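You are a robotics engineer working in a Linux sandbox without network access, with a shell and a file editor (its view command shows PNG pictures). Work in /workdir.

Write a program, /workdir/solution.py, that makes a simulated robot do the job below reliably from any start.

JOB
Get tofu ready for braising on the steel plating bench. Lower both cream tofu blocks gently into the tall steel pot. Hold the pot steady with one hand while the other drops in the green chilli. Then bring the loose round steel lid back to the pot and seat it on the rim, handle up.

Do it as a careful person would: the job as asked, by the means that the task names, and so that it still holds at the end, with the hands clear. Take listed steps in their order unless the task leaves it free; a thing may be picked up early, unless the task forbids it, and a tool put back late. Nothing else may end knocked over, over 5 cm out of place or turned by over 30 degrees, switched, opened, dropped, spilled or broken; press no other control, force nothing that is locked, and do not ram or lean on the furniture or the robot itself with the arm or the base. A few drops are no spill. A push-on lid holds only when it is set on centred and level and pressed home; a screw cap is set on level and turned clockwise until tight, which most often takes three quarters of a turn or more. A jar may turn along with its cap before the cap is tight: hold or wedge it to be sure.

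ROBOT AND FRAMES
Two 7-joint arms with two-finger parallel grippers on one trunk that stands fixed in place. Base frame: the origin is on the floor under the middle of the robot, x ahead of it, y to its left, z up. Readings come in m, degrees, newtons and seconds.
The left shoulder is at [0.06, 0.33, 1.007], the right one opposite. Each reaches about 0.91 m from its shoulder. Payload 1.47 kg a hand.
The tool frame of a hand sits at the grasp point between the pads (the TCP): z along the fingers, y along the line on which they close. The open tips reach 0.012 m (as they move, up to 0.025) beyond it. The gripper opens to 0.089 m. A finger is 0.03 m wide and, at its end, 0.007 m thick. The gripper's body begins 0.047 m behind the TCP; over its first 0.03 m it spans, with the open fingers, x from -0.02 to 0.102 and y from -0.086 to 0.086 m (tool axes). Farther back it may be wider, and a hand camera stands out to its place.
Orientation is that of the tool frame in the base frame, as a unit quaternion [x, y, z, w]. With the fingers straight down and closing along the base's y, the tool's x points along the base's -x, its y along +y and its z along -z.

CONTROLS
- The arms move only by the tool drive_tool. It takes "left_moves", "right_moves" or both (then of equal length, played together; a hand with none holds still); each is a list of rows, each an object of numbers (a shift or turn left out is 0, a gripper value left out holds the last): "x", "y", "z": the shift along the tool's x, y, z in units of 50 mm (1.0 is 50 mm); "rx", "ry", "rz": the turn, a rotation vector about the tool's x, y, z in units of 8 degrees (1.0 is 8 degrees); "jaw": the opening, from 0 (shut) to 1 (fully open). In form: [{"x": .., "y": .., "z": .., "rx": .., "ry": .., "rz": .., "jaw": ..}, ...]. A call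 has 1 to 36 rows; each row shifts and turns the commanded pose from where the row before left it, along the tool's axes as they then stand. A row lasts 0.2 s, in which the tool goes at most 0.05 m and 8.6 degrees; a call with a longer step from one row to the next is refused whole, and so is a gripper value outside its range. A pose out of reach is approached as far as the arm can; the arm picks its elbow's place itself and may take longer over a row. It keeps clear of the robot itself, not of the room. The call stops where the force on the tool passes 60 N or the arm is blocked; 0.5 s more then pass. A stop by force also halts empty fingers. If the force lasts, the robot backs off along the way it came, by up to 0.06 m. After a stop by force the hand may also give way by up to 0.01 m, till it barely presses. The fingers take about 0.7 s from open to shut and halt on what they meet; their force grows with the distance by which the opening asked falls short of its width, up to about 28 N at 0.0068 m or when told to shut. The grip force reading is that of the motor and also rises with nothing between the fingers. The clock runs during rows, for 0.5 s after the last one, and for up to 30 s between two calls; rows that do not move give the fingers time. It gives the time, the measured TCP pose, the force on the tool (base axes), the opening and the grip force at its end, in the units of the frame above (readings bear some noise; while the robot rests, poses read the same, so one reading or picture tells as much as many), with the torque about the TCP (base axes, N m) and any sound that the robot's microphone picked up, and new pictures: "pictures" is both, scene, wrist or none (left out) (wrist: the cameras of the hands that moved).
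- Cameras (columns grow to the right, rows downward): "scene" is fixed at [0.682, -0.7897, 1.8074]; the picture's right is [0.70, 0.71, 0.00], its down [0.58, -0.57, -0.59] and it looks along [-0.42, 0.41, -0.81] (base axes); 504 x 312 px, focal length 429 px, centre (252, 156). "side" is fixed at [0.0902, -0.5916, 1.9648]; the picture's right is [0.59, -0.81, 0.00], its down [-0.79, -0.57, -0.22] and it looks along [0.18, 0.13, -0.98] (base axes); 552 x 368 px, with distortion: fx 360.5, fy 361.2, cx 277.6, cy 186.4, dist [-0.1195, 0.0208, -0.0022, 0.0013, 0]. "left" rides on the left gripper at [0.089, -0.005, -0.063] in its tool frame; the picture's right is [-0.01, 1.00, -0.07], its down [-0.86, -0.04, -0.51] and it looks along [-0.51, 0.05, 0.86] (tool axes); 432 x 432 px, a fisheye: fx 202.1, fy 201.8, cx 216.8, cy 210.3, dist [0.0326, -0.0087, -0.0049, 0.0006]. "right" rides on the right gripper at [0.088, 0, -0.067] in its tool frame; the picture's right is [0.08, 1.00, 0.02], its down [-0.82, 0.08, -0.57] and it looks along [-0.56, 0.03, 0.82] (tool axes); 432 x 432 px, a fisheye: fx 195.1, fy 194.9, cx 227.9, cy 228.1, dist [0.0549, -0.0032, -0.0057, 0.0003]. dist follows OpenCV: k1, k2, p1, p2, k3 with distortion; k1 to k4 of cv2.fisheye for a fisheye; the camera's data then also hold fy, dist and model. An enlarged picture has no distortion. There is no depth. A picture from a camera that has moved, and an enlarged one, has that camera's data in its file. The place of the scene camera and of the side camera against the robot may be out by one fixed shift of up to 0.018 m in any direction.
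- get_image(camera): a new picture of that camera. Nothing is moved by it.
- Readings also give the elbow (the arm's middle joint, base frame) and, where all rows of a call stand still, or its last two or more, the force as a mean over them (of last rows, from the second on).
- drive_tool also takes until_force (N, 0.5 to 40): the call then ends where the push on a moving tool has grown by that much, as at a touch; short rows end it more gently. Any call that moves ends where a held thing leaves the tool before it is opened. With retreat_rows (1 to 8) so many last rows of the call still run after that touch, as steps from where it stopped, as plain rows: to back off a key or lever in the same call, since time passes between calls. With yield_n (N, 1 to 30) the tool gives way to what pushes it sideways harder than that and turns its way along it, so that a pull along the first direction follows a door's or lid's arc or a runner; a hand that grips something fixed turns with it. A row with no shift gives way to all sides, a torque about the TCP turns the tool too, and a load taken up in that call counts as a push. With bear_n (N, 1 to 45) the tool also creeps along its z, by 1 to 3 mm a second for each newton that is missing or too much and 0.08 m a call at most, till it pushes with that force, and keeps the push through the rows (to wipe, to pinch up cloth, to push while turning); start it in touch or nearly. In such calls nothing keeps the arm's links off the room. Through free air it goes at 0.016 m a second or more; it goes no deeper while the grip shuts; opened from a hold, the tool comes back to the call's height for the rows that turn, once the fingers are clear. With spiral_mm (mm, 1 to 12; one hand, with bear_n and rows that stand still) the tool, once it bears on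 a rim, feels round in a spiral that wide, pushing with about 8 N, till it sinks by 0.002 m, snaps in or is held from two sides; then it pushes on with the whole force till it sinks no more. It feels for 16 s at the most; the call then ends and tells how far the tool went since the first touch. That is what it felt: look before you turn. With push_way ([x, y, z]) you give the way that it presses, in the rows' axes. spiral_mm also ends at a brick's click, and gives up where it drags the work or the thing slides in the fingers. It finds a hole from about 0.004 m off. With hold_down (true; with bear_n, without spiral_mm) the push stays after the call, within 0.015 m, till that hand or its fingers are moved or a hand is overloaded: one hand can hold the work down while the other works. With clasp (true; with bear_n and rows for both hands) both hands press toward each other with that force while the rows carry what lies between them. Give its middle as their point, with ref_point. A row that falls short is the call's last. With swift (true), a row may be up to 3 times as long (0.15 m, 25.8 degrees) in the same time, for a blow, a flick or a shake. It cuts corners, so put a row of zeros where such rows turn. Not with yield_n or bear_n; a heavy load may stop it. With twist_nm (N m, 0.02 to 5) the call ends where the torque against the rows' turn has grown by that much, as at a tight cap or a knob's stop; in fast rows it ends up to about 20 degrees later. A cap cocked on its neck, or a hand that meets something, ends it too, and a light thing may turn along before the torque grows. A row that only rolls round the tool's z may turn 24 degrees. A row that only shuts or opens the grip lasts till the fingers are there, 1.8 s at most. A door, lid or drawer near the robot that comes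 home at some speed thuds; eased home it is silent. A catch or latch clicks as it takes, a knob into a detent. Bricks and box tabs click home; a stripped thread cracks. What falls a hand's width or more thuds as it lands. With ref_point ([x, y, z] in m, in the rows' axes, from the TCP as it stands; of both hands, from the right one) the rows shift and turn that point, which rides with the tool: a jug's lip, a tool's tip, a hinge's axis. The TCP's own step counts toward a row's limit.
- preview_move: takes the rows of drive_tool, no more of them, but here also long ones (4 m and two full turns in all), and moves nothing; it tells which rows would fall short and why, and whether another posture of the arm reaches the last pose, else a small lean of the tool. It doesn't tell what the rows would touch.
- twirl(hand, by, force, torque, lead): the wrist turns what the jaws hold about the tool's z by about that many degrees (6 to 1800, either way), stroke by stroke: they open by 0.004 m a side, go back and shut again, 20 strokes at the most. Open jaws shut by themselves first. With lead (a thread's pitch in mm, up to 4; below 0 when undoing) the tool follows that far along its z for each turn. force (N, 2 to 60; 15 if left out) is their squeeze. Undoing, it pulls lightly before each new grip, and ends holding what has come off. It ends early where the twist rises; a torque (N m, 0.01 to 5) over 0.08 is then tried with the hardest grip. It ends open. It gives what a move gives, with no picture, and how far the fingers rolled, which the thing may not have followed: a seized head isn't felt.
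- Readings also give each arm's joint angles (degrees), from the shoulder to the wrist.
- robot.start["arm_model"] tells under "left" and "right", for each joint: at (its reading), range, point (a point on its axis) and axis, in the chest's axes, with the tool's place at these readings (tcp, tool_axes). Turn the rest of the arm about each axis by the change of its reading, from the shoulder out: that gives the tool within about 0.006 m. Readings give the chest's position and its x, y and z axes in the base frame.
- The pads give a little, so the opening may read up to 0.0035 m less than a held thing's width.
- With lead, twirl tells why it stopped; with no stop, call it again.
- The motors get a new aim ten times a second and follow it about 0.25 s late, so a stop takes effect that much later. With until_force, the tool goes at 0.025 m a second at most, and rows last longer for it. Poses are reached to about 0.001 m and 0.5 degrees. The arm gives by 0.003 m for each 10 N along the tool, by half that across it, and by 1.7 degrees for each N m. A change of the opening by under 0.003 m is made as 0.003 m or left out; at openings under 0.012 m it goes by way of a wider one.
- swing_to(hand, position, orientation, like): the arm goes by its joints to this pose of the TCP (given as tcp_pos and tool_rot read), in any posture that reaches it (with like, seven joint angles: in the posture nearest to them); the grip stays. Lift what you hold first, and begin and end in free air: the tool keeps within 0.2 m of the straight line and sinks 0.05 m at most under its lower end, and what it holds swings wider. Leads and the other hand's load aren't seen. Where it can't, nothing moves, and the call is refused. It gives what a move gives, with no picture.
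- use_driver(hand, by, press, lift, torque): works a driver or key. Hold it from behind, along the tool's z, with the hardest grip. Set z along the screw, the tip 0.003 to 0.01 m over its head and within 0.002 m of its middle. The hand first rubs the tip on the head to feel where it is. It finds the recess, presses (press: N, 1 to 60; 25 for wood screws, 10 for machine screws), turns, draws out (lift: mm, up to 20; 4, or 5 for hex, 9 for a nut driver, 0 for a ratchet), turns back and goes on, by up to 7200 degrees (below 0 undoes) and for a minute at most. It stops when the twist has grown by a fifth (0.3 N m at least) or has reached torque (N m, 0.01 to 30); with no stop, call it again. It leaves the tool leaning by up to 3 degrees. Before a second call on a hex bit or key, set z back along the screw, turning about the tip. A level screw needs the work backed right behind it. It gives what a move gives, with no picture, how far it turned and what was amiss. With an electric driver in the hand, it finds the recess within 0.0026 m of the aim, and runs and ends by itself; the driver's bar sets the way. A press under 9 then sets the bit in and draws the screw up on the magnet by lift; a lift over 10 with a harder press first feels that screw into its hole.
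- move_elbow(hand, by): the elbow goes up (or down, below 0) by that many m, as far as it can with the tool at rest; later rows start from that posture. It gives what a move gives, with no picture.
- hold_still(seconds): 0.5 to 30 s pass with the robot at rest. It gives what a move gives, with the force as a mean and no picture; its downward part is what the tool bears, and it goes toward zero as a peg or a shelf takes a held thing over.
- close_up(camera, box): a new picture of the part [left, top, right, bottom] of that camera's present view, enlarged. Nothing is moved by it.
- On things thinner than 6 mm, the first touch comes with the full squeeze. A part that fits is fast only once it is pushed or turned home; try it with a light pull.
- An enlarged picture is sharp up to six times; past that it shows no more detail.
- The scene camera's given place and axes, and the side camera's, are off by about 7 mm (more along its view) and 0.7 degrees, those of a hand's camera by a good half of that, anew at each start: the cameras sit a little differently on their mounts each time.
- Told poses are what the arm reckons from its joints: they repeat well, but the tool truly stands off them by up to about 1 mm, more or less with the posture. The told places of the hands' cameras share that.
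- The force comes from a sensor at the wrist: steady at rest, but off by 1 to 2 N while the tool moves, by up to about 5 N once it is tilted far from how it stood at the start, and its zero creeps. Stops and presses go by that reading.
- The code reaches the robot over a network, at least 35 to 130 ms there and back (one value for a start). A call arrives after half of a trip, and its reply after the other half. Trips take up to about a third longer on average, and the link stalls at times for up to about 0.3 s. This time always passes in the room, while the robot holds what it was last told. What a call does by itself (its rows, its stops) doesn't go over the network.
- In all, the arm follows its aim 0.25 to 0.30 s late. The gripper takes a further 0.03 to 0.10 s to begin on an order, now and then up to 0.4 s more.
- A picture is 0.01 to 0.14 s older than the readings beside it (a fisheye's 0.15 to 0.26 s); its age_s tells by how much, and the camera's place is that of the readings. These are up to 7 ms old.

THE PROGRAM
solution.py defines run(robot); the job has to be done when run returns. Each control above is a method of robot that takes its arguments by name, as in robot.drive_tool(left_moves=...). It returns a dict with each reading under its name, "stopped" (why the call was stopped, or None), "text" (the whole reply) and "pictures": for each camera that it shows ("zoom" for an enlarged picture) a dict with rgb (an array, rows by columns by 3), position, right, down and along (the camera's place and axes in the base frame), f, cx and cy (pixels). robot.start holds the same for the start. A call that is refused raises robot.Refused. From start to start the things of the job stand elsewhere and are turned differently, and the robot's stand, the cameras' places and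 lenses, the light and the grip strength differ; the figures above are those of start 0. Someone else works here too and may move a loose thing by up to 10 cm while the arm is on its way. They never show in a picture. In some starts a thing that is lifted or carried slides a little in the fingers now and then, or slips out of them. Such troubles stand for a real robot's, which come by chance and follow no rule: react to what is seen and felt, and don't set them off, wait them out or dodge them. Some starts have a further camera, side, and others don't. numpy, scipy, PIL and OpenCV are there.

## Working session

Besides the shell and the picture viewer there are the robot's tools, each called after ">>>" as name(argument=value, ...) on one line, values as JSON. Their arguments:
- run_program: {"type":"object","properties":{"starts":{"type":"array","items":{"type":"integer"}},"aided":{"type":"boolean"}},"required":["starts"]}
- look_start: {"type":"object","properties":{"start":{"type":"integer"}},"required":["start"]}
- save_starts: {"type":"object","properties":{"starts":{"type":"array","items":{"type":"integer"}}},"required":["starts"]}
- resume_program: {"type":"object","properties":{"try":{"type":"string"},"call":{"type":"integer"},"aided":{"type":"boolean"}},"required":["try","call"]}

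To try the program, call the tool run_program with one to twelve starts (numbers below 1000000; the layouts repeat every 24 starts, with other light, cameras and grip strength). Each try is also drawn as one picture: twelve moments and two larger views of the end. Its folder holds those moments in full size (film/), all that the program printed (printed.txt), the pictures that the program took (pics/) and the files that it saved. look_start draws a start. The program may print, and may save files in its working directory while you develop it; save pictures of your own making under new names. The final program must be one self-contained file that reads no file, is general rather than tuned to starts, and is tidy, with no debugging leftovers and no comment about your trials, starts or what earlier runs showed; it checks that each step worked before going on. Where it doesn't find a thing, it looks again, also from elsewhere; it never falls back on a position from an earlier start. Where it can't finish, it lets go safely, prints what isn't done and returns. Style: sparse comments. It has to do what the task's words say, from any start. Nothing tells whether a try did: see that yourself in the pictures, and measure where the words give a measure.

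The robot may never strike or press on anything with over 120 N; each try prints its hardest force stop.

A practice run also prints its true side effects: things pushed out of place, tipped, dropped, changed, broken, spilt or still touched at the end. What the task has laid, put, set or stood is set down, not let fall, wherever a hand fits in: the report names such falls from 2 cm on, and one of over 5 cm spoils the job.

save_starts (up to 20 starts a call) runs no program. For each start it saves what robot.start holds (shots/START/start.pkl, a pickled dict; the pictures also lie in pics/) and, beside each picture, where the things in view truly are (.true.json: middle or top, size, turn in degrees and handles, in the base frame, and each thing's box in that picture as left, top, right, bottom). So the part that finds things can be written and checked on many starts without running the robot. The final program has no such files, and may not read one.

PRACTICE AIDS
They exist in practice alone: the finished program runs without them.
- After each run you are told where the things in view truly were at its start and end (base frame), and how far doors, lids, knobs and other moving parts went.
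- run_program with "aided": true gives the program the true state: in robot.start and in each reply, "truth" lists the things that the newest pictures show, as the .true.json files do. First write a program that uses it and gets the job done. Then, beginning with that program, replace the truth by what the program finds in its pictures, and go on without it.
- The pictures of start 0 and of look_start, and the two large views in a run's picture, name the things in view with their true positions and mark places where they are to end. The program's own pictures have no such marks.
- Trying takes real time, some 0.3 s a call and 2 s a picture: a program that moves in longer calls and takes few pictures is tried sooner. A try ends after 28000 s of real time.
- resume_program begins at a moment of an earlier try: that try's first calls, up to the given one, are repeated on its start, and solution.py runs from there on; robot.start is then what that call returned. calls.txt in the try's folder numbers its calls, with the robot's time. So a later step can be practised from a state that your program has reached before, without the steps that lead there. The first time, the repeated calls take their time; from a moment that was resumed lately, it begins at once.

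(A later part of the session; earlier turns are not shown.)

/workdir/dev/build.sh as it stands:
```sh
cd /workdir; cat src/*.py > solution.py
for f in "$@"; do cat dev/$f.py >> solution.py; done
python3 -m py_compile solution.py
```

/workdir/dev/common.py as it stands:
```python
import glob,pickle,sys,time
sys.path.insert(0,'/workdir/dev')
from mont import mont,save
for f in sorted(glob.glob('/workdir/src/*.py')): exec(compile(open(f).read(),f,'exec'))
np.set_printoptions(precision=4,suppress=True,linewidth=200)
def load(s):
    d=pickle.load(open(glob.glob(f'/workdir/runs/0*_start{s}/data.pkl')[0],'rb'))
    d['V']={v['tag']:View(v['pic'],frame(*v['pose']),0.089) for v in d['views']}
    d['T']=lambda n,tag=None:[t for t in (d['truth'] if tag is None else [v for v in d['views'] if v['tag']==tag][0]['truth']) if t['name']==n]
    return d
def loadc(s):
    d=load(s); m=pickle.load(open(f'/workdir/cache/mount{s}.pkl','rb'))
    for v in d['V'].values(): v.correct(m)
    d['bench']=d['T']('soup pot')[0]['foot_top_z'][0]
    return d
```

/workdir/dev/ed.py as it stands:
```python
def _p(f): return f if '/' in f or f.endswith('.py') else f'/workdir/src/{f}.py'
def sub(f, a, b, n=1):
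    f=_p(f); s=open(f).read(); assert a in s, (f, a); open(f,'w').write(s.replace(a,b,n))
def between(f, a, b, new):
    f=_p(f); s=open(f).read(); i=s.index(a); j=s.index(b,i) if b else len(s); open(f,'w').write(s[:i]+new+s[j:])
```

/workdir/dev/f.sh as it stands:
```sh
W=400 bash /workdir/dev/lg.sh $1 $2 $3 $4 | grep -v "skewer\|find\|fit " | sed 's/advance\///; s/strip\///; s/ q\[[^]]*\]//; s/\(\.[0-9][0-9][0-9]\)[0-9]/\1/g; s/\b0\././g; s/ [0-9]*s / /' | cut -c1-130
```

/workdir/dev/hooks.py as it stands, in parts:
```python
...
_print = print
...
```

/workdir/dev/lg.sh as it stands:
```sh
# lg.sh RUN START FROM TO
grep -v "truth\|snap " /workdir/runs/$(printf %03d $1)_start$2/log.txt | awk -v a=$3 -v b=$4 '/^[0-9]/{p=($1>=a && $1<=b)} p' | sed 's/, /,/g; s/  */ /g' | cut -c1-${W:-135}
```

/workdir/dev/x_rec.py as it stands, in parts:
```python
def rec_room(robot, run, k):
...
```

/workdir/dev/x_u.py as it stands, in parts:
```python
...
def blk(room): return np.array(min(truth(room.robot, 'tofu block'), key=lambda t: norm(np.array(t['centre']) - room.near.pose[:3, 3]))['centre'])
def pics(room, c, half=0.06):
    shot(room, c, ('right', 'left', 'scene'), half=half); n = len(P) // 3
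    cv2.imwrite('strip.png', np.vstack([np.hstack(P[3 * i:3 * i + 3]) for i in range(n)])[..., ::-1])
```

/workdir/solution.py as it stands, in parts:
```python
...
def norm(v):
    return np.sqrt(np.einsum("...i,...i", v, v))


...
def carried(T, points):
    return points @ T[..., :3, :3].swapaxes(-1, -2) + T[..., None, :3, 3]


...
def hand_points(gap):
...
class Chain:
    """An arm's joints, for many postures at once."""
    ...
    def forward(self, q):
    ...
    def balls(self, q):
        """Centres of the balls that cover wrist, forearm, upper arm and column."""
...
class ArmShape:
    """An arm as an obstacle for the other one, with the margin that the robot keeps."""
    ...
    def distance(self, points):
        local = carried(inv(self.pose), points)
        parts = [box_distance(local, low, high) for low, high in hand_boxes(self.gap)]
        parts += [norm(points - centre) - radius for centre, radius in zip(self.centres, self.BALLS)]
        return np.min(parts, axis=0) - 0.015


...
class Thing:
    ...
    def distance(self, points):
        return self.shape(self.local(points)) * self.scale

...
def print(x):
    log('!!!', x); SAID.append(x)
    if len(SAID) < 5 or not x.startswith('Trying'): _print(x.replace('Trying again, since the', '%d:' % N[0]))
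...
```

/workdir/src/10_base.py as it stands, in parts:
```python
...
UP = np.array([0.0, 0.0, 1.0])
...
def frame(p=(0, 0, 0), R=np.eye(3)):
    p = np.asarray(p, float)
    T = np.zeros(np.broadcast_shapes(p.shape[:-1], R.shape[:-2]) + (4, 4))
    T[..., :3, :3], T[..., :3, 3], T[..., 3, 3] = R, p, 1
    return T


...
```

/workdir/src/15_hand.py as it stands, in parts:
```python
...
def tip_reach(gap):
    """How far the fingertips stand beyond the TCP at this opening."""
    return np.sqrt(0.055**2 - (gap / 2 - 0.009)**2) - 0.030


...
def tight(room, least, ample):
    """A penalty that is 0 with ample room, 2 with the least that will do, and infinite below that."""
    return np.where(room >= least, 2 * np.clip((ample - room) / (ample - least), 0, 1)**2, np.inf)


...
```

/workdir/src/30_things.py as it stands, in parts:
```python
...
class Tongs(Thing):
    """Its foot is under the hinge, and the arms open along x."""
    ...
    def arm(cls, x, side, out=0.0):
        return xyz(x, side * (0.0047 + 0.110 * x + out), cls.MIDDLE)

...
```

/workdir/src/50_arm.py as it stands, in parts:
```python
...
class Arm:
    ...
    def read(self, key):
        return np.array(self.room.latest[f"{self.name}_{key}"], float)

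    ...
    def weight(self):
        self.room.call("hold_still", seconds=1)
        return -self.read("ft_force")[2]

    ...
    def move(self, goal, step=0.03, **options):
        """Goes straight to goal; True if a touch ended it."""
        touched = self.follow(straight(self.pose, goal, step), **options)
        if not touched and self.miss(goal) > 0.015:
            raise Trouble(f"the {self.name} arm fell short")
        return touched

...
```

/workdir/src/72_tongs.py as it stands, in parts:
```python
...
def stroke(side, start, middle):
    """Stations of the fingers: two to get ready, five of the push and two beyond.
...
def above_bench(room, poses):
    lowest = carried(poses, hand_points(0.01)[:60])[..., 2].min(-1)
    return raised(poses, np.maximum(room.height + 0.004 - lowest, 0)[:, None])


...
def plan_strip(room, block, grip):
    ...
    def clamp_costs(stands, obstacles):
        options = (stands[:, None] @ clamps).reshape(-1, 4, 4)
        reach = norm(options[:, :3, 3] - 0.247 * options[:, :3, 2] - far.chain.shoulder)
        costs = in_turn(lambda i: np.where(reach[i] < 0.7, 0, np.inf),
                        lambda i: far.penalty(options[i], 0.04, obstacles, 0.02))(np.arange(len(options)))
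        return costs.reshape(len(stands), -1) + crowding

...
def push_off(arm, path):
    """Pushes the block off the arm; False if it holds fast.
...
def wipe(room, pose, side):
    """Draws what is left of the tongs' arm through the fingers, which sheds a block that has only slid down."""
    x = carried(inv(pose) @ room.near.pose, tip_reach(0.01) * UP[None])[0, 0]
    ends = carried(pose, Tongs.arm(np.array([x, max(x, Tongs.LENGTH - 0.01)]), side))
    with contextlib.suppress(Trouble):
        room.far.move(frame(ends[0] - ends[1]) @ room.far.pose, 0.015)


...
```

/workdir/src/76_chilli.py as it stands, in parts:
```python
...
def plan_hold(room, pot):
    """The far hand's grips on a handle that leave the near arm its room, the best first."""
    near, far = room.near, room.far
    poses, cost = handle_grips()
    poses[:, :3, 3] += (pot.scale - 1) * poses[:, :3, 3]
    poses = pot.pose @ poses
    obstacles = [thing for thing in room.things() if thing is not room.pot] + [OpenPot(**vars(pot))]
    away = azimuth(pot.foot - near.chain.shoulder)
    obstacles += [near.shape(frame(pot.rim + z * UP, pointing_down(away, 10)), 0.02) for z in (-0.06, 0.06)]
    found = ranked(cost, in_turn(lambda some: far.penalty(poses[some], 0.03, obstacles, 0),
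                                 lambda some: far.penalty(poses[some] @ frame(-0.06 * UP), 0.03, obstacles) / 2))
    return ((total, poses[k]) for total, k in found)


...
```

```bash
cd /workdir; W=200 bash dev/lg.sh 120 268 300 400 | grep "hold_pot\|slide\|!!!"; echo;  W=200 bash dev/lg.sh 120 276 280 400 | grep "hold_pot\|slide\|!!!"; grep -l "near the other arm" runs/*/printed.txt; cat src/15_hand.py
```

```text
325 610s hold_pot/locate/inspect/look/travel r[0.3359,-0.5872,1.1207] F[0.2,0.3,-0.2] g12.3/1.2 q[-36,-17,-14,109,11,90,-101] 
326 610s hold_pot/locate/inspect/look/travel r[0.3178,-0.592,1.1206] F[0.3,0.3,0.2] g12.3/1.3 q[-36,-18,-15,110,9,91,-104] 
330 620s hold_pot/travel l[0.2924,-0.3364,1.0375] F[-0.2,-0.1,-0.1] g30.4/0.1 q[129,40,-62,99,100,7,36] 
331 622s hold_pot/travel l[0.2952,-0.3268,1.037] F[-0.2,0.1,-0.4] g30.4/0.1 q[130,41,-65,97,139,6,-3] 
332 624s hold_pot/travel l[0.2884,-0.3315,1.0695] F[-0.4,-0.3,-0.3] g30.4/0.1 q[127,35,-63,93,172,3,-44] 
333 632s hold_pot/travel/unwind l[0.289,-0.3301,1.1745] F[-0.1,-0.1,-0.1] g30.4/0.0 q[75,44,5,27,156,-54,-62] 
334 636s hold_pot/travel/unwind/swing l[0.2933,-0.3363,1.1759] F[-0.2,-0.1,-0.3] g30.4/0.0 q[123,19,-57,100,18,7,99] 
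335 638s hold_pot/travel l[0.2925,-0.3371,0.9954] F[-0.4,-0.1,-0.1] g30.4/0.1 q[95,27,-22,112,22,-19,95] 
339 643s hold_pot/feel/move l[0.3187,-0.3848,0.9671] F[-0.5,-0.2,-0.2] g30.4/0.1 q[88,38,-17,99,19,-17,97] 
340 645s hold_pot/jaw l[0.3185,-0.3846,0.9663] F[-0.4,0.3,-0.2] g8.8/27.8 q[88,38,-17,99,19,-17,97] 

289 593s hold_pot/locate/inspect/look/travel r[0.4064,-0.6674,1.1324] F[0.2,0.3,-0.2] g17.2/1.4 q[-44,14,-6,70,11,106,-140] 
293 604s hold_pot/travel l[0.2976,-0.3679,1.0081] F[-0.8,0.3,-2.9] g30.4/0.1 q[66,30,16,99,52,-18,48] 
297 608s hold_pot/feel/move l[0.3089,-0.4024,0.9907] F[-0.6,0.5,-2.9] g30.4/0.0 q[75,36,1,93,31,-14,73] the arm was blocked (arm near the other arm)
!!! Trying again,since stopped in row 13 (left hand): the arm was blocked (arm near the other arm); the commanded pose is now the measured one.
345 691s hold_pot/locate/inspect/look/travel r[0.4066,-0.6723,1.1331] F[-0.5,0.0,-0.5] g10.8/2.2 q[-49,15,0,68,10,107,-140] 
349 701s hold_pot/travel l[0.2911,-0.3624,0.9922] F[-1.1,1.0,-3.6] g30.4/0.1 q[-85,-38,152,109,2,-40,111] 
353 706s hold_pot/feel/move l[0.3145,-0.4166,0.977] F[-0.4,1.1,-3.3] g30.4/0.1 q[-90,-49,154,92,0,-34,114] 
354 708s hold_pot/jaw l[0.3133,-0.4163,0.9773] F[-1.1,0.9,-3.8] g8.8/20.7 q[-90,-48,154,93,0,-34,114] 
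runs/090_start151/printed.txt
runs/103_start180/printed.txt
runs/120_start268/printed.txt
runs/120_start276/printed.txt

# ---------------------------------------------------------------- the robot's shape

def tip_reach(gap):
    """How far the fingertips stand beyond the TCP at this opening."""
    return np.sqrt(0.055**2 - (gap / 2 - 0.009)**2) - 0.030


def hand_boxes(gap):
    """The hand as boxes in tool axes: pads, fingers, knuckles, body, then camera and fittings."""
    g, tip = gap / 2, tip_reach(gap)
    knuckle = 0.057 + 0.35 * gap
    boxes = []
    for side in (1, -1):
        for x, y, z in [(0.016, (g, g + 0.007), (tip - 0.042, tip)),
                        (0.010, (g, g + 0.015), (tip - 0.056, tip - 0.008)),
                        (0.014, (g, knuckle), (-0.090, tip - 0.050))]:
            y = sorted(side * np.array(y))
            boxes.append(([-x, y[0], z[0]], [x, y[1], z[1]]))
    boxes += [([-0.034, -0.054, -0.160], [0.034, 0.054, -0.048]),
              ([0.072, -0.021, -0.108], [0.113, 0.021, -0.062]),
              ([0.034, -0.008, -0.142], [0.098, 0.008, -0.100]),
              ([-0.059, -0.022, -0.127], [-0.034, 0.022, -0.084]),
              ([-0.042, -0.057, -0.185], [0.042, 0.042, -0.160])]
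    return np.array(boxes)


@functools.lru_cache(maxsize=None)
def hand_points(gap):
    points = []
    for low, high in hand_boxes(gap):
        counts = np.maximum(np.round((high - low) / (0.009 if high[2] > 0 else 0.022)).astype(int) + 1, 2)
        grid = np.stack(choices(*map(np.linspace, low, high, counts)), -1)
        points.append(grid[box_distance(grid, low, high) > -1e-6])
    return np.vstack(points)


def box_distance(points, low, high):
    d = np.maximum(low - points, points - high)
    return norm(np.maximum(d, 0)) + np.minimum(d.max(-1), 0)


class Chain:
    """An arm's joints, for many postures at once."""
    STRETCH = 0.649
    BALLS = np.array([0.045] * 3 + [0.05] * 2 + [0.055] * 6 + [0.07] * 7)

    def __init__(self, start, hand):
        model = start["arm_model"][hand]
        chest, axes = np.array(start["chest position"]), np.array(start["chest axes"])
        self.at, (self.low, self.high) = np.radians(model["at"]), np.radians(model["range"]).T
        self.points, self.axes = chest + np.array(model["point"]) @ axes, unit(np.array(model["axis"]) @ axes)
        self.tool = frame(chest + np.array(model["tcp"]) @ axes, turn(rotvec((np.array(model["tool_axes"]) @ axes).T)))
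        self.shoulder = self.points[0]
        self.outward = np.sign(self.shoulder[1])

    def forward(self, q):
        T, points, axes = np.tile(np.eye(4), (len(q), 1, 1)), [], []
        for point, axis, angle in zip(self.points, self.axes, (q - self.at).T):
            points.append(T[:, :3, :3] @ point + T[:, :3, 3])
            axes.append(T[:, :3, :3] @ axis)
            R = turn(np.outer(angle, axis))
            T = T @ frame(point - R @ point, R)
        return T @ self.tool, np.stack(points, 1), np.stack(axes, 1)

    def improve(self, q, poses, pull=0.0):
        """One step toward the poses; pull draws the elbow up. Also gives the miss before the step."""
        T, points, axes = self.forward(q)
        miss = np.c_[poses[:, :3, 3] - T[:, :3, 3], 0.25 * rotvec(poses[:, :3, :3] @ T[:, :3, :3].swapaxes(1, 2))]
        Jt = np.concatenate([np.cross(axes, T[:, None, :3, 3] - points), 0.25 * axes], axis=2)
        J, drift = Jt.swapaxes(1, 2), (-pull * q * [0, 0, 0.6, 0, 0.1, 0, 0])[..., None]
        step = (drift + Jt @ np.linalg.solve(J @ Jt + 1e-4 * np.eye(6), miss[..., None] - J @ drift))[..., 0]
        return q + step * np.minimum(1, 0.4 / (np.abs(step).max(1, keepdims=True) + 1e-9)), norm(miss)

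    def solve(self, poses):
        """Postures with the elbow up for these poses, and by how much each misses."""
        q = np.tile([0, 0.1, 0, 1.4, 0, 1.3, 0], (len(poses), 1))
        q[:, 0] = np.radians(azimuth(poses[:, :3, 3] - 0.25 * poses[:, :3, 2] - self.shoulder)) * self.axes[0, 2]
        T, _, axes = self.forward(q)
        q[:, 6] = (rotvec(poses[:, :3, :3] @ T[:, :3, :3].swapaxes(1, 2)) * axes[:, 6]).sum(1)
        for i in range(23):
            q, miss = self.improve(q, poses, i < 16)
            q[:, 6] = wrap(q[:, 6], 2 * np.pi)
        return q, miss

    def track(self, q, path):
        """The postures along a path that begins at q, or None if the arm can't follow it."""
        postures = [q[None]]
        for pose in path[:, None]:
            q = postures[-1]
            for _ in range(6):
                q, miss = self.improve(q, pose)
                if miss < 0.001:
                    break
            if miss > 0.001 or (q < self.low + 0.03).any() or (q > self.high - 0.03).any():
                return None
            postures.append(q)
        return np.vstack(postures[1:])

    def strain(self, q, miss):
        """0 for an easy posture, more near a limit, infinite where the arm can't."""
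        slack = np.degrees(np.minimum(q - self.low, self.high - q).min(1))
        spare = self.STRETCH - norm(self.forward(q)[1][:, 5] - self.shoulder)
        cramp = np.clip(np.abs(q[:, 4]) - 1.0, 0, None)
        return np.where(miss < 0.001, tight(slack, 4, 35) / 2 + tight(spare, 0.004, 0.04) / 2 + cramp, np.inf)

    def balls(self, q):
        """Centres of the balls that cover wrist, forearm, upper arm and column."""
        T, points, axes = self.forward(q)
        shoulder, elbow, wrist = points[:, 0], points[:, 3], points[:, 5]
        out = 0.04 * self.outward * axes[:, 5]
        centres = [T[:, :3, 3] - d * T[:, :3, 2] for d in (0.19, 0.23, 0.27)] + [wrist, wrist + out]
        centres += [elbow + t * (wrist - elbow) + side for t in (0.25, 0.5, 0.75) for side in (0, out)]
        centres += [shoulder + t * (elbow - shoulder) for t in (0.33, 0.66, 1)]
        centres += [shoulder + s * 0.03 * axes[:, 1] for s in (1, -1)] + [shoulder - d * UP for d in (0.08, 0.16)]
        return np.stack(centres, 1)


def tight(room, least, ample):
    """A penalty that is 0 with ample room, 2 with the least that will do, and infinite below that."""
    return np.where(room >= least, 2 * np.clip((ample - room) / (ample - least), 0, 1)**2, np.inf)


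@dataclass
class ArmShape:
    """An arm as an obstacle for the other one, with the margin that the robot keeps."""
    pose: np.ndarray
    gap: float
    centres: np.ndarray
    BALLS = Chain.BALLS + np.repeat([0, 0.025, 0.01], [5, 9, 4])

    def distance(self, points):
        local = carried(inv(self.pose), points)
        parts = [box_distance(local, low, high) for low, high in hand_boxes(self.gap)]
        parts += [norm(points - centre) - radius for centre, radius in zip(self.centres, self.BALLS)]
        return np.min(parts, axis=0) - 0.015
```

```bash
cd /workdir; bash dev/build.sh; cat dev/rr.py; cd dev; cat > t_.py <<'E'
import sys; sys.path.insert(0,'/workdir')
from solution import *
import pickle
st=pickle.load(open('/workdir/shots/0/start.pkl','rb'))
L,R=Chain(st,'left'),Chain(st,'right')
def chk(ql,qr):
    ql,qr=np.radians([ql]),np.radians([qr])
    bl,br=L.balls(ql)[0],R.balls(qr)[0]
    d=norm(bl[:-4,None]-br[None])-Chain.BALLS[:-4,None]-ArmShape.BALLS[None]-0.015
    i,j=np.unravel_index(d.argmin(),d.shape)
    hp=carried(L.forward(ql)[0][0],hand_points(0.03))
    sh=ArmShape(R.forward(qr)[0][0],0.02,br)
    print(round(d.min(),3),i,j,bl[i].round(3),br[j].round(3),'hand',sh.distance(hp).min().round(3),'elbow',L.forward(ql)[1][0,3].round(3),R.forward(qr)[1][0,3].round(3))
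chk([82,33,-5,102,39,-20,74],[-44,-17,-9,110,11,91,-106])
chk([75,36,1,93,31,-14,73],[-44,14,-6,70,11,106,-140])
print('ok')
chk([88,38,-17,99,19,-17,97],[-36,-18,-15,110,9,91,-104])
chk([-90,-49,154,92,0,-34,114],[-49,15,0,68,10,107,-140])
E
python3 t_.py; grep -B3 "near the other" ../runs/103_start180/log.txt ../runs/090_start151/log.txt | cut -c1-220
```

```text
"""load a run's rec.pkl"""
import os; os.environ['OMP_NUM_THREADS']=os.environ['OPENBLAS_NUM_THREADS']='1'
import common, glob
from common import *
np.set_printoptions(precision=3, suppress=True, linewidth=200)
class Fake:
    class Refused(Exception): pass
    def __init__(s, start): s.start=start
def rec(run, s): return pickle.load(open(f'/workdir/runs/{int(run):03d}_start{s}/rec.pkl','rb'))
def views_of(r, k, mount=None):
    sn=r['snaps'][k]
    return [View(p, sn['tool'], sn['gap'], sn['load']).correct(r['snaps'][-1]['mount'] if mount is None else mount) for p in sn['pics']]
def room_of(r, k=-1, things=None):
    sn=r['snaps'][k]; room=Room(Fake(r['start'])); room.height=sn['height']; room.mount=sn['mount']
    for name, v in things or sn['things']:
        t=getattr(common,name)(**v)
        if name=='Block': room.blocks.append(t)
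        else: setattr(room,name.lower(),t)
    if 'bench' in r: room.bench=Bench.__new__(Bench); vars(room.bench).update(r['bench'])
    if room.pot: room.near,room.far=sorted((room.near,room.far),key=lambda a:norm(a.chain.shoulder-room.pot.foot))
    put(room.near, sn['tool']); put(room.far, room.far.rest); room.near.load=sn['load']
    return room
def put(arm, T=None, q=None, gap=None):
    if T is None: T=arm.chain.forward(np.radians(np.array([q],float)))[0][0]
    if q is None: q=np.degrees(arm.chain.solve(T[None])[0][0])
    L=arm.room.latest=dict(arm.room.latest); h=arm.name
    L[h+'_tcp_pos']=T[:3,3]; L[h+'_tool_rot']=Rotation.from_matrix(T[:3,:3]).as_quat(); L[h+'_joint angles']=q
    if gap is not None: L[h+'_finger_gap']=gap
def desc(T): return '%s y%.0f t%.0f'%(T[:3,3],azimuth(T[:3,0]),np.degrees(np.arcsin(T[2,0])))
0.028 3 14 [ 0.164 -0.16   1.037] [ 0.081 -0.308  1.007] hand 0.031 elbow [0.093 0.129 1.224] [ 0.028 -0.311  1.302]
0.029 3 14 [ 0.19  -0.183  1.058] [ 0.081 -0.308  1.007] hand 0.031 elbow [0.115 0.122 1.213] [ 0.143 -0.418  1.278]
ok
0.04 3 14 [ 0.195 -0.164  1.019] [ 0.078 -0.306  1.007] hand 0.028 elbow [0.083 0.111 1.207] [ 0.018 -0.316  1.301]
0.028 0 14 [ 0.238 -0.251  1.029] [ 0.083 -0.31   1.007] hand 0.027 elbow [0.083 0.078 1.163] [ 0.143 -0.426  1.276]
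../runs/103_start180/log.txt-147 333s advance/strip/travel r[0.4625, -0.4434, 1.0409] F[-0.6, -0.4, -1.8] g4.0/20.2 q[-149, -61, 91, 64, 25, 135, 130] 
../runs/103_start180/log.txt-148 336s advance/strip/travel r[0.3989, -0.4511, 1.0009] F[-0.7, -0.5, -2.2] g4.0/20.2 q[-160, -68, 85, 83, 43, 151, 155] 
../runs/103_start180/log.txt-149 338s advance/strip/move r[0.3984, -0.4508, 0.9666] F[-0.6, -0.3, -2.2] g4.0/20.1 q[-158, -71, 86, 86, 45, 148, 154] 
../runs/103_start180/log.txt:150 343s advance/strip/travel l[0.4582, -0.2184, 1.1974] F[-0.1, -1.3, -3.2] g54.8/0.0 q[30, 12, 21, 85, 28, 43, -96] the arm was blocked (arm near the other arm)
../runs/103_start180/log.txt:!!! Trying again, since stopped in row 22 (left hand): the arm was blocked (arm near the other arm); the commanded pose is now the measured one.
--
../runs/090_start151/log.txt-   fit pot [ 0.3343 -0.4949  0.8268] y122 =0.55 d [-0.  -0.2  0. ] s1.000
../runs/090_start151/log.txt-202 381s hold_pot/feel/move l[0.2671, -0.3871, 0.9777] F[-1.7, 0.0, 0.0] g30.0/0.1 q[45, 40, 45, 98, 46, -20, 33] 
../runs/090_start151/log.txt-203 383s hold_pot/jaw l[0.2671, -0.3875, 0.977] F[-1.7, 0.2, -1.0] g8.8/22.7 q[45, 40, 44, 98, 46, -20, 33] 
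../runs/090_start151/log.txt:204 391s drop_in/travel r[0.3122, -0.5482, 1.3662] F[0.5, 0.7, 0.1] g13.6/1.9 q[-54, -15, 13, 66, -4, 112, 23] the arm was blocked (arm near the other arm)
../runs/090_start151/log.txt:!!! Trying again, since stopped in row 22 (left hand): the arm was blocked (arm near the other arm); the commanded pose is now the measured one.
```

```bash
cd /workdir/dev; cat > e_.py <<'E'
from ed import *
sub('15_hand','    STRETCH = 0.649\n','    STRETCH, WRIST = 0.649, 0.247\n')
sub('72_tongs','- 0.247 * options','- Chain.WRIST * options')
sub('76_chilli','''    poses = pot.pose @ poses
    obstacles = [thing''','''    poses = pot.pose @ poses
    wrists = carried(poses, np.outer(Chain.WRIST + np.array([0, 0.03, 0.06]), -UP))
    cost = cost + tight(norm(wrists - near.chain.shoulder).min(1), 0.208, 0.22) / 2
    obstacles = [thing''')
E
python3 e_.py; cat x_rec.py x_u.py x_var.py | head -80
cat > x_b.py <<'E'
def _run(robot):
    room = rec_room(robot, '120_start265', 101); near, far = room.near, room.far
    r = pickle.load(open('/workdir/runs/120_start265/rec.pkl', 'rb')); F = r['follows']
    p1 = next(p[-1] for n, q, p, _ in F if n == 'right' and norm(p[-1][:3, 3] - [.633, -.266, .916]) < .003)
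    side, middle = -1, 0.197
    pose = p1 @ inv(stroke(side, 0.15, middle)[1])
    clamped = inv(far.pose) @ pose
    def where():
        P = far.pose @ clamped
        return (1000 * carried(inv(P), blk(room)[None])[0]).round(), (1000 * carried(inv(P) @ near.pose, tip_reach(0.01) * UP[None])[0]).round()
    path = above_bench(room, pose @ stroke(side, 0.15, middle))
    def say(s): _print(s, near.read('ft_force'), far.read('ft_force'), near.gap, *where()); pics(room, blk(room), 0.07)
    _print('pitch', np.degrees(np.arcsin(-pose[2, 0])))
    near.move(path[1], 0.015, gap=0.010)
    say('back')
    back = pose[:3, :3] @ (Tongs.arm(0, side) - Tongs.arm(1, side))
    far.move(frame(0.03 * back) @ far.pose, 0.015)
    say('drawn')
    _print(push_off(near, np.vstack([path[1:2], path[1:]])))
    say('again')
    wipe(room, far.pose @ clamped, side)
    say('wiped')
E
cd ..; bash dev/build.sh hooks x_var x_rec x_u x_b
```

```text
def rec_room(robot, run, k):
    r = pickle.load(open(f'/workdir/runs/{run}/rec.pkl', 'rb')); sn = r['snaps'][k]
    room = Room(robot); room.height, room.mount = sn['height'], sn['mount']
    for name, v in sn['things']:
        t = globals()[name](**v)
        if name == 'Block': room.blocks.append(t)
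        else: setattr(room, name.lower(), t)
    room.bench = Bench.__new__(Bench); vars(room.bench).update(r['bench'])
    room.near, room.far = sorted((room.near, room.far), key=lambda a: norm(a.chain.shoulder - room.pot.foot))
    return room
def tongs_pose(run, n=0):
    r = pickle.load(open(f'/workdir/runs/{run}/rec.pkl', 'rb'))
    side = int(float([l for l in open(f'/workdir/runs/{run}/log.txt') if 'skewer' in l][0].replace('[', ' ').split()[2]))
    F = r['follows']; ks = [k for k in range(len(F) - 2) if [len(F[k + i][2]) for i in range(3)] == [5, 1, 2] and np.allclose(F[k][2][-1], F[k + 1][2][0])]
    p = F[ks[n]][2]; d = norm((p[1] - p[0])[:3, 3]) / np.hypot(1, 0.11)
    return p[0] @ inv(astride(side, 0.29 - 4 * d, -0.01, 10)), side
def blk(room): return np.array(min(truth(room.robot, 'tofu block'), key=lambda t: norm(np.array(t['centre']) - room.near.pose[:3, 3]))['centre'])
def pics(room, c, half=0.06):
    shot(room, c, ('right', 'left', 'scene'), half=half); n = len(P) // 3
    cv2.imwrite('strip.png', np.vstack([np.hstack(P[3 * i:3 * i + 3]) for i in range(n)])[..., ::-1])

def truth(robot, name): return [t for t in robot.get_image(camera='right')['truth'] if t['name'] == name]
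def report(room, hold, end):
    near = room.near
    along = unit((end - hold)[:3, 3])
    near.jaw(0.036)
    with contextlib.suppress(Trouble): near.move(raised(near.pose, 0.08), 0.02)
    t = min(truth(room.robot, 'tofu block'), key=lambda t: norm(np.array(t['centre']) - end[:3, 3]))
    c = np.array(t['centre']); k = np.array(t['corners']); d = c - end[:3, 3]; h = unit(along * [1, 1, 0])
    _print('landed %.3f %.3f' % (d @ h, d @ np.cross(UP, h)), 'sides', (1000 * norm(k - np.roll(k, 1, 0))).round(), 'top', t['top_z'])
    R = pointing_down(azimuth(end[:3, 0]), 15)
    with contextlib.suppress(Trouble): near.follow([frame(c + 0.25 * UP - R @ [0.088, 0, -0.065], R)])
    shot(room, c, half=0.065)
def _run(robot):
    room = Room(robot); near, far = room.near, room.far
    hold = near.pose
    r = pickle.load(open('/workdir/runs/040_start3/rec.pkl','rb'))
    end = next(path[-1] for name, q, path, _ in r['follows'] if name == 'right' and norm(path[-1][:3,3]-[0.51,-0.197,0.85]) < 0.01)
    variant(room, hold, end)
    report(room, hold, end)
P = []; V = {}
def shot(room, target, cams=('right',), half=0.045):
    robot = room.robot
    for cam in cams:
        if True: V[cam] = View(robot.get_image(camera=cam)['pictures'][cam])
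        v = V[cam]; c = v.project(target); r = max(v.f[0] * half / norm(target - v.position), 20)
        c = np.clip(c, r, np.array(v.rgb.shape[1::-1]) - r)
        im = robot.close_up(camera=cam, box=[int(c[0] - r), int(c[1] - r), int(c[0] + r), int(c[1] + r)])['pictures']['zoom']['rgb']
        h, w = im.shape[:2]; im = im[:, (w - h) // 2:(w + h) // 2]
        P.append(cv2.resize(im, (230, 230))); n = len(cams)
        if len(P) % n == 0: cv2.imwrite('strip.png', np.vstack([np.hstack(P[i::n]) for i in range(n)])[..., ::-1])
```

>>> resume_program(try="120_start265", call=482, aided=true)

```text
start 265: the program ran to its end; ended at 928 s after 49 calls; force stops 1, the hardest at 67 N; side effects: tongs tipped; tongs was pushed out of place; tongs is still touched; tongs/arm is still touched; picture: runs/123_start265/film.png
truly, at the start (base frame, m): tofu block middle [0.534, -0.345, 0.827]; soup pot middle [0.403, -0.518, 0.902], turned 144.0 degrees; tofu block middle [0.629, -0.252, 0.827]; chilli middle [0.536, -0.165, 0.822], turned -124.0 degrees; pot lid middle [0.159, -0.637, 0.832], turned 115.0 degrees
truly, at the end (base frame, m): tofu block middle [0.435, -0.5, 0.852]; soup pot middle [0.403, -0.518, 0.902], turned 144.0 degrees; tofu block middle [0.686, -0.182, 0.89]; chilli middle [0.536, -0.165, 0.822], turned -124.0 degrees; pot lid middle [0.159, -0.637, 0.832], turned 115.0 degrees; tongs middle [0.739, -0.163, 0.976], turned -106.0 degrees; side plate middle [0.762, -0.002, 0.847], turned -151.0 degrees; induction plate heat dial middle [0.652, -0.466, 0.849], turned to 210.0 degrees (shut 210.0, open 0.0); side plate middle [0.762, -0.002, 0.836], turned -9.0 degrees; sizzle board middle [0.945, -0.114, 0.92],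 turned 155.0 degrees; side plate middle [0.763, -0.001, 0.825], turned -156.0 degrees; sizzle board middle [0.944, -0.114, 0.896], turned 154.0 degrees; sizzle board middle [0.944, -0.115, 0.872], turned 154.0 degrees; sizzle board middle [0.944, -0.115, 0.848], turned 154.0 degrees; sizzle board middle [0.945, -0.114, 0.824], turned 154.0 degrees; microwave time dial middle [1.063, -0.162, 0.947], turned to 0.0 degrees (shut 0.0, open 330.0)
truly, parts that move: induction plate heat dial turns from 210 (shut) to 0 (open) degrees: 210 at the start, 210 to 210 on the way, 210 at the end; microwave time dial turns from 0 (shut) to 330 (open) degrees: 0 at the start, 0 to 0 on the way, 0 at the end
pitch 53.99999999999997
back [ 0.7 -0.5  0.6] [1.  0.6 3.3] 0.0089 [226. -28.  -1.] [196. -25.  48.]
drawn [ 0.9 -0.2  0.4] [ 0.2 -0.3 -2.2] 0.0089 [226. -28.  -2.] [224. -27.  51.]
False
again [-0.4  0.  -0.2] [ 1.1 -0.2 -1.3] 0.0092 [230. -19. -11.] [226. -31.  17.]
wiped [ 0.7 -0.1  0.5] [ 0.  -0.3 -2. ] 0.0096 [230. -19.  -9.] [264. -34.  18.]
```

View /workdir/runs/123_start265/strip.png

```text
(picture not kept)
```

```bash
cd /workdir; bash dev/f.sh 123 265 0 100 | grep -v "get_image\|close_up"
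```

```text
1 move r[.632,-.268,.918] F[.7,-.5,.6] g8.9/.0 
2 move l[.722,-.130,1.022] F[.2,-.3,-2.2] g18.1/28.0 
3 move r[.632,-.265,.915] F[.7,-.2,.7] g8.9/.0 
4 move r[.632,-.267,.916] F[.6,-.3,.5] g8.9/.0 
5 push_off r[.654,-.226,.881] F[-4.6,-8.9,7.3] g9.2/1.0 
6 push_off r[.654,-.225,.881] F[-4.2,-14.9,12.4] g9.6/1.9 
7 push_off r[.656,-.221,.878] F[-5.8,-21.6,20.0] g11.1/5.0 
8 push_off r[.657,-.220,.877] F[-4.2,-27.3,25.9] g12.6/7.4 
9 push_off r[.66,-.218,.872] F[-4.4,-4.0,6.2] g15.5/14.5 the held thing left the tool
10 push_off r[.660,-.217,.871] F[-1.5,-10.4,12.4] g15.5/12.8 
11 push_off r[.654,-.212,.870] F[-10.3,-14.3,20.2] g11.8/4.9 
12 push_off r[.655,-.211,.870] F[-14.9,-16.3,25.9] g13.3/7.4 
13 move r[.655,-.212,.870] F[-4.0,-9.3,16.2] g13.3/6.9 
14 move r[.648,-.215,.871] F[-1.6,-1.9,2.0] g9.6/.1 
15 move r[.648,-.228,.883] F[-1.3,-1.5,.7] g9.2/.0 
16 move r[.646,-.232,.89] F[-.4,.0,-.2] g9.2/.0 
17 move l[.739,-.104,1.052] F[.0,-.3,-2.0] g18.1/28.2 
cpu 1.56065007
```

```bash
cd /workdir/dev; python3 - <<'E'
s=open('x_b.py').read()
s=s[:s.index("    back = pose[:3")]+'''    _print(push_off(near, np.vstack([path[1:2], path[1:]])))
    say('again')
    wipe(room, pose, side)
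    say('wiped')
    _print(far.weight(), blk(room))
'''
open('x_b.py','w').write(s)
E
cd ..; bash dev/build.sh hooks x_var x_rec x_u x_b
```

```text
(no output)
```

>>> resume_program(try="120_start265", call=482, aided=true)

```text
start 265: the program ran to its end; ended at 924 s after 38 calls; force stops 1, the hardest at 67 N; side effects: tongs tipped; tongs was pushed out of place; tongs is still touched; tongs/arm is still touched; picture: runs/124_start265/film.png
truly, at the start (base frame, m): tofu block middle [0.534, -0.345, 0.827]; soup pot middle [0.403, -0.518, 0.902], turned 144.0 degrees; tofu block middle [0.629, -0.252, 0.827]; chilli middle [0.536, -0.165, 0.822], turned -124.0 degrees; pot lid middle [0.159, -0.637, 0.832], turned 115.0 degrees
truly, at the end (base frame, m): tofu block middle [0.435, -0.5, 0.852]; soup pot middle [0.403, -0.518, 0.902], turned 144.0 degrees; tofu block middle [0.652, -0.205, 0.859]; chilli middle [0.536, -0.165, 0.822], turned -124.0 degrees; pot lid middle [0.159, -0.637, 0.832], turned 115.0 degrees; tongs middle [0.712, -0.184, 0.938], turned -113.0 degrees; side plate middle [0.762, -0.002, 0.847], turned -151.0 degrees; side plate middle [0.762, -0.002, 0.836], turned -9.0 degrees; side plate middle [0.763, -0.001, 0.825], turned -156.0 degrees; sizzle board middle [0.945, -0.114, 0.92], turned 155.0 degrees; induction plate heat dial middle [0.652, -0.466, 0.849], turned to 210.0 degrees (shut 210.0, open 0.0); sizzle board middle [0.944, -0.114, 0.896], turned 154.0 degrees; sizzle board middle [0.944, -0.115, 0.872], turned 154.0 degrees; sizzle board middle [0.944, -0.115, 0.848], turned 154.0 degrees; sizzle board middle [0.945, -0.114, 0.824], turned 154.0 degrees; microwave time dial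 middle [1.063, -0.162, 0.947], turned to 0.0 degrees (shut 0.0, open 330.0)
truly, parts that move: induction plate heat dial turns from 210 (shut) to 0 (open) degrees: 210 at the start, 210 to 210 on the way, 210 at the end; microwave time dial turns from 0 (shut) to 330 (open) degrees: 0 at the start, 0 to 0 on the way, 0 at the end
pitch 53.99999999999997
back [ 0.9 -0.4  0.7] [1.2 0.6 3.3] 0.0089 [226. -28.  -1.] [197. -25.  48.]
False
again [ 0.7 -0.3  1.5] [-0.1  1.2  1.2] 0.0252 [223. -40.  -1.] [195. -33.   1.]
wiped [-0.5  0.6  1.6] [ 1.1 -0.8 -2.9] 0.0092 [230. -23.  -4.] [202. -25.  11.]
3.6 [ 0.652 -0.205  0.859]
```

View /workdir/runs/124_start265/strip.png

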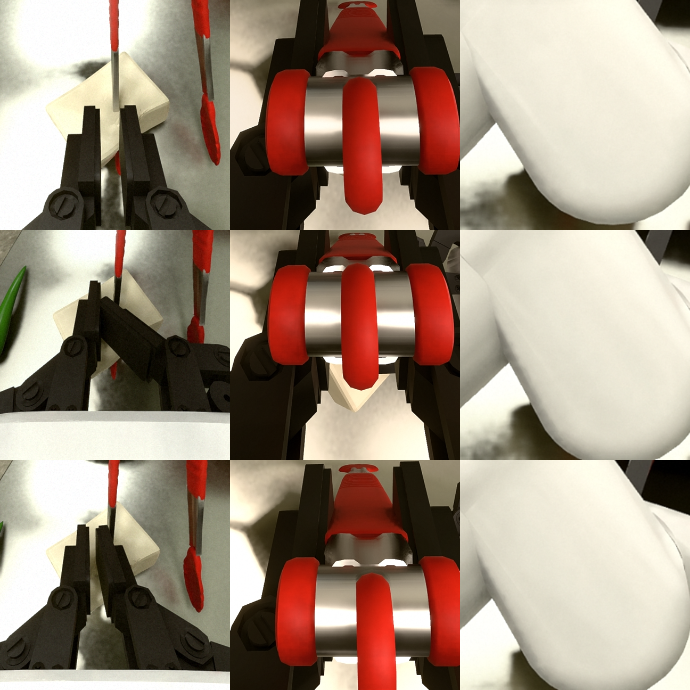

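```bash
cd /workdir; bash dev/f.sh 124 265 0 100 | grep -v "get_image\|close_up"; echo; bash dev/f.sh 120 265 470 540 | grep -v "get_image\|close_up"
```

```text
1 move r[.632,-.268,.917] F[.9,-.4,.7] g8.9/.0 
2 move r[.633,-.266,.916] F[.5,-.2,.5] g8.9/.1 
3 move r[.632,-.266,.916] F[.7,-.3,.7] g8.9/.0 
4 push_off r[.657,-.237,.888] F[-2.9,-18.2,17.1] g24.8/21.5 
5 push_off r[.658,-.225,.880] F[8.7,-22.0,15.5] g32.6/17.8 
6 push_off r[.652,-.216,.879] F[-3.7,-24.9,30.4] g33.7/17.1 
7 push_off r[.653,-.215,.879] F[-12.4,-27.4,43.8] g33.7/17.5 
8 move r[.653,-.215,.879] F[-3.1,-20.2,33.8] g32.9/17.4 
9 move r[.651,-.217,.880] F[16.0,-9.6,16.9] g32.6/18.8 
10 move r[.642,-.224,.885] F[13.7,-2.7,7.7] g29.6/19.5 
11 move r[.638,-.230,.890] F[.7,-.3,1.5] g25.2/21.9 the held thing left the tool
12 move l[.719,-.125,1.013] F[1.1,-.8,-2.9] g18.1/28.1 the arm was blocked
 weight left 3.6
cpu 1.43516825

470 lift/move r[.704,-.259,.887] F[.6,-.5,-2.2] g4.1/25.8 
471 travel r[.666,-.206,.978] F[.4,-.5,-1.5] g4.1/25.8 
 weight right 1.6
473 move r[.665,-.205,.942] F[.5,.0,-1.3] g4.1/25.6 
474 travel l[.676,-.112,1.039] F[.1,.0,-.1] g54.8/.1 
 weight left .1
476 feel/move l[.706,-.153,1.006] F[.1,-.2,-.4] g54.8/.0 
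477 jaw l[.706,-.152,1.005] F[.7,.5,-.1] g18.1/28.0 
478 shed/jaw r[.665,-.205,.942] F[.6,-.4,.4] g10.0/.1 
 weight right -.5
480 shed/push_off/move r[.655,-.233,.971] F[.7,-.2,.6] g10.0/.0 
481 shed/push_off/move r[.633,-.266,.916] F[.3,-.2,.7] g10.0/.0 
482 shed/push_off r[.647,-.241,.897] F[.8,1.4,-.7] g14.8/.0 the force on the tool passed its limit at 67 N (the readings are from 
483 shed/wipe/move l[.735,-.112,1.052] F[-.2,-.3,-5.6] g18.1/27.5 
 weight left 3.9
 weight left 4.0
 weight left 4.1
487 regrip/jaw r[.647,-.245,.899] F[.4,-1.3,1.6] g35.9/.0 
488 regrip/feel/move r[.694,-.165,.990] F[.3,-.2,.7] g35.9/.1 
489 regrip/jaw r[.694,-.165,.990] F[1.8,-1.0,.6] g4.1/26.0 
490 withdraw/jaw l[.734,-.111,1.053] F[-.1,-.2,.1] g55.1/.1 
491 withdraw/move l[.706,-.072,1.086] F[.3,-.1,.1] g55.1/.0 
492 withdraw/park/travel l[.329,.328,1.247] F[.5,-.1,.0] g55.1/.2 
493 lift/move r[.694,-.166,1.035] F[.5,-.2,-1.9] g4.1/25.6 
494 set_down/travel r[.704,-.259,.882] F[.7,-.2,-2.0] g4.1/25.8 
495 set_down/feel/move r[.704,-.258,.842] F[.5,-.2,-1.7] g4.1/25.5 TOUCH
496 set_down/feel/move r[.704,-.258,.842] F[.4,-.2,-1.7] g4.1/26.0 TOUCH
497 set_down/feel/move r[.704,-.259,.841] F[.6,-.2,-1.8] g4.1/25.8 TOUCH
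498 set_down/feel/move r[.704,-.259,.841] F[.3,-.4,-1.5] g4.1/25.5 TOUCH
499 set_down/feel/move r[.704,-.259,.841] F[.1,-.3,-1.4] g4.1/25.8 TOUCH
500 set_down/let_go/jaw r[.704,-.259,.841] F[.7,-.2,.3] g21.8/.0 
501 set_down/let_go/move r[.703,-.259,.901] F[.6,-.2,.3] g21.8/.0 
502 locate/inspect/look/travel r[.562,-.259,1.046] F[.7,.0,.5] g21.8/.0 
506 pick/travel r[.677,-.257,.901] F[.7,-.3,.2] g21.8/.1 
510 pick/move r[.677,-.258,.876] F[.6,-.1,.2] g21.8/.0 
511 pick/feel/move r[.678,-.258,.842] F[.7,-.3,.2] g21.8/.1 
512 pick/jaw r[.678,-.258,.843] F[1.2,.8,.1] g4.1/25.7 
513 lift/move r[.677,-.259,.883] F[-2.4,.1,-8.5] g4.1/25.6 
514 travel r[.499,-.263,.925] F[6.4,-.7,-4.8] g4.1/26.2 
!!! Trying again,since the right arm found no way.
515 recovering/clear_hands/set_down/travel r[.673,-.258,.877] F[1.9,-.3,.5] g4.1/25.7 
 SOUND heard: thud
516 locate/inspect/look/travel r[.672,-.258,1.078] F[.7,-.3,.4] g0.0/23.0 the held thing left the tool
!!! Trying again,since the right hand lost what it held.
517 locate/inspect/look/travel r[.542,-.246,1.046] F[.8,.0,.3] g0.0/22.5 
521 locate/inspect/look/travel r[.585,-.317,1.046] F[.7,.2,.2] g0.0/23.0 
525 locate/inspect/look/travel r[.568,-.202,1.047] F[.9,-.3,.2] g0.0/23.0 
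529 locate/inspect/look/travel r[.568,-.201,1.046] F[.9,-.3,.4] g0.0/22.7 
533 locate/seek/inspect/look/travel r[.462,-.109,1.046] F[.9,-.2,.5] g0.0/22.1 
537 locate/seek/inspect/look/travel r[.378,-.303,1.046] F[.7,-.1,.2] g0.0/22.4 
```

```bash
cd /workdir; grep -n -A42 "^class Tongs" src/30_things.py
```

```text
184:class Tongs(Thing):
185-    """Its foot is under the hinge, and the arms open along x."""
186-    NAME, SURE, PERIOD, TURN_STEP = "tongs", 0.92, 360, 3
187-    SHAFT, PADDLE, TIP, LENGTH, MIDDLE = 0.203, 0.23, 0.255, 0.272, 0.015
188-
189-    @classmethod
190-    def arm(cls, x, side, out=0.0):
191-        return xyz(x, side * (0.0047 + 0.110 * x + out), cls.MIDDLE)
192-
193-    def outline(self):
194-        return np.vstack([line(self.arm(0.03, s, d), self.arm(0.26, s, d), 0.008)
195-                          for s in (1, -1) for d in (0.004, -0.004)])
196-
197-    def patches(self):
198-        def along(spans, out=0.0):
199-            return np.vstack([line(self.arm(a, s, out), self.arm(b, s, out)) for s in (1, -1) for a, b in spans])
200-        return [(RED, 1.0, along([(0.028, 0.17), (0.22, 0.264)])), (RED, -0.8, along([(0.03, 0.26)], 0.018)),
201-                (RED, -0.3, along([(0.175, 0.214), (0.272, 0.29)]))]
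202-
203-    def shape(self, q):
204-        across = np.abs(q[..., 1]) - 0.0047 - 0.110 * np.clip(q[..., 0], 0, self.LENGTH)
205-        return box_distance(np.stack([q[..., 0], across, q[..., 2]], -1),
206-                            [-0.025, -0.003, 0], [self.LENGTH + 0.004, 0.003, 2 * self.MIDDLE])
207-
```

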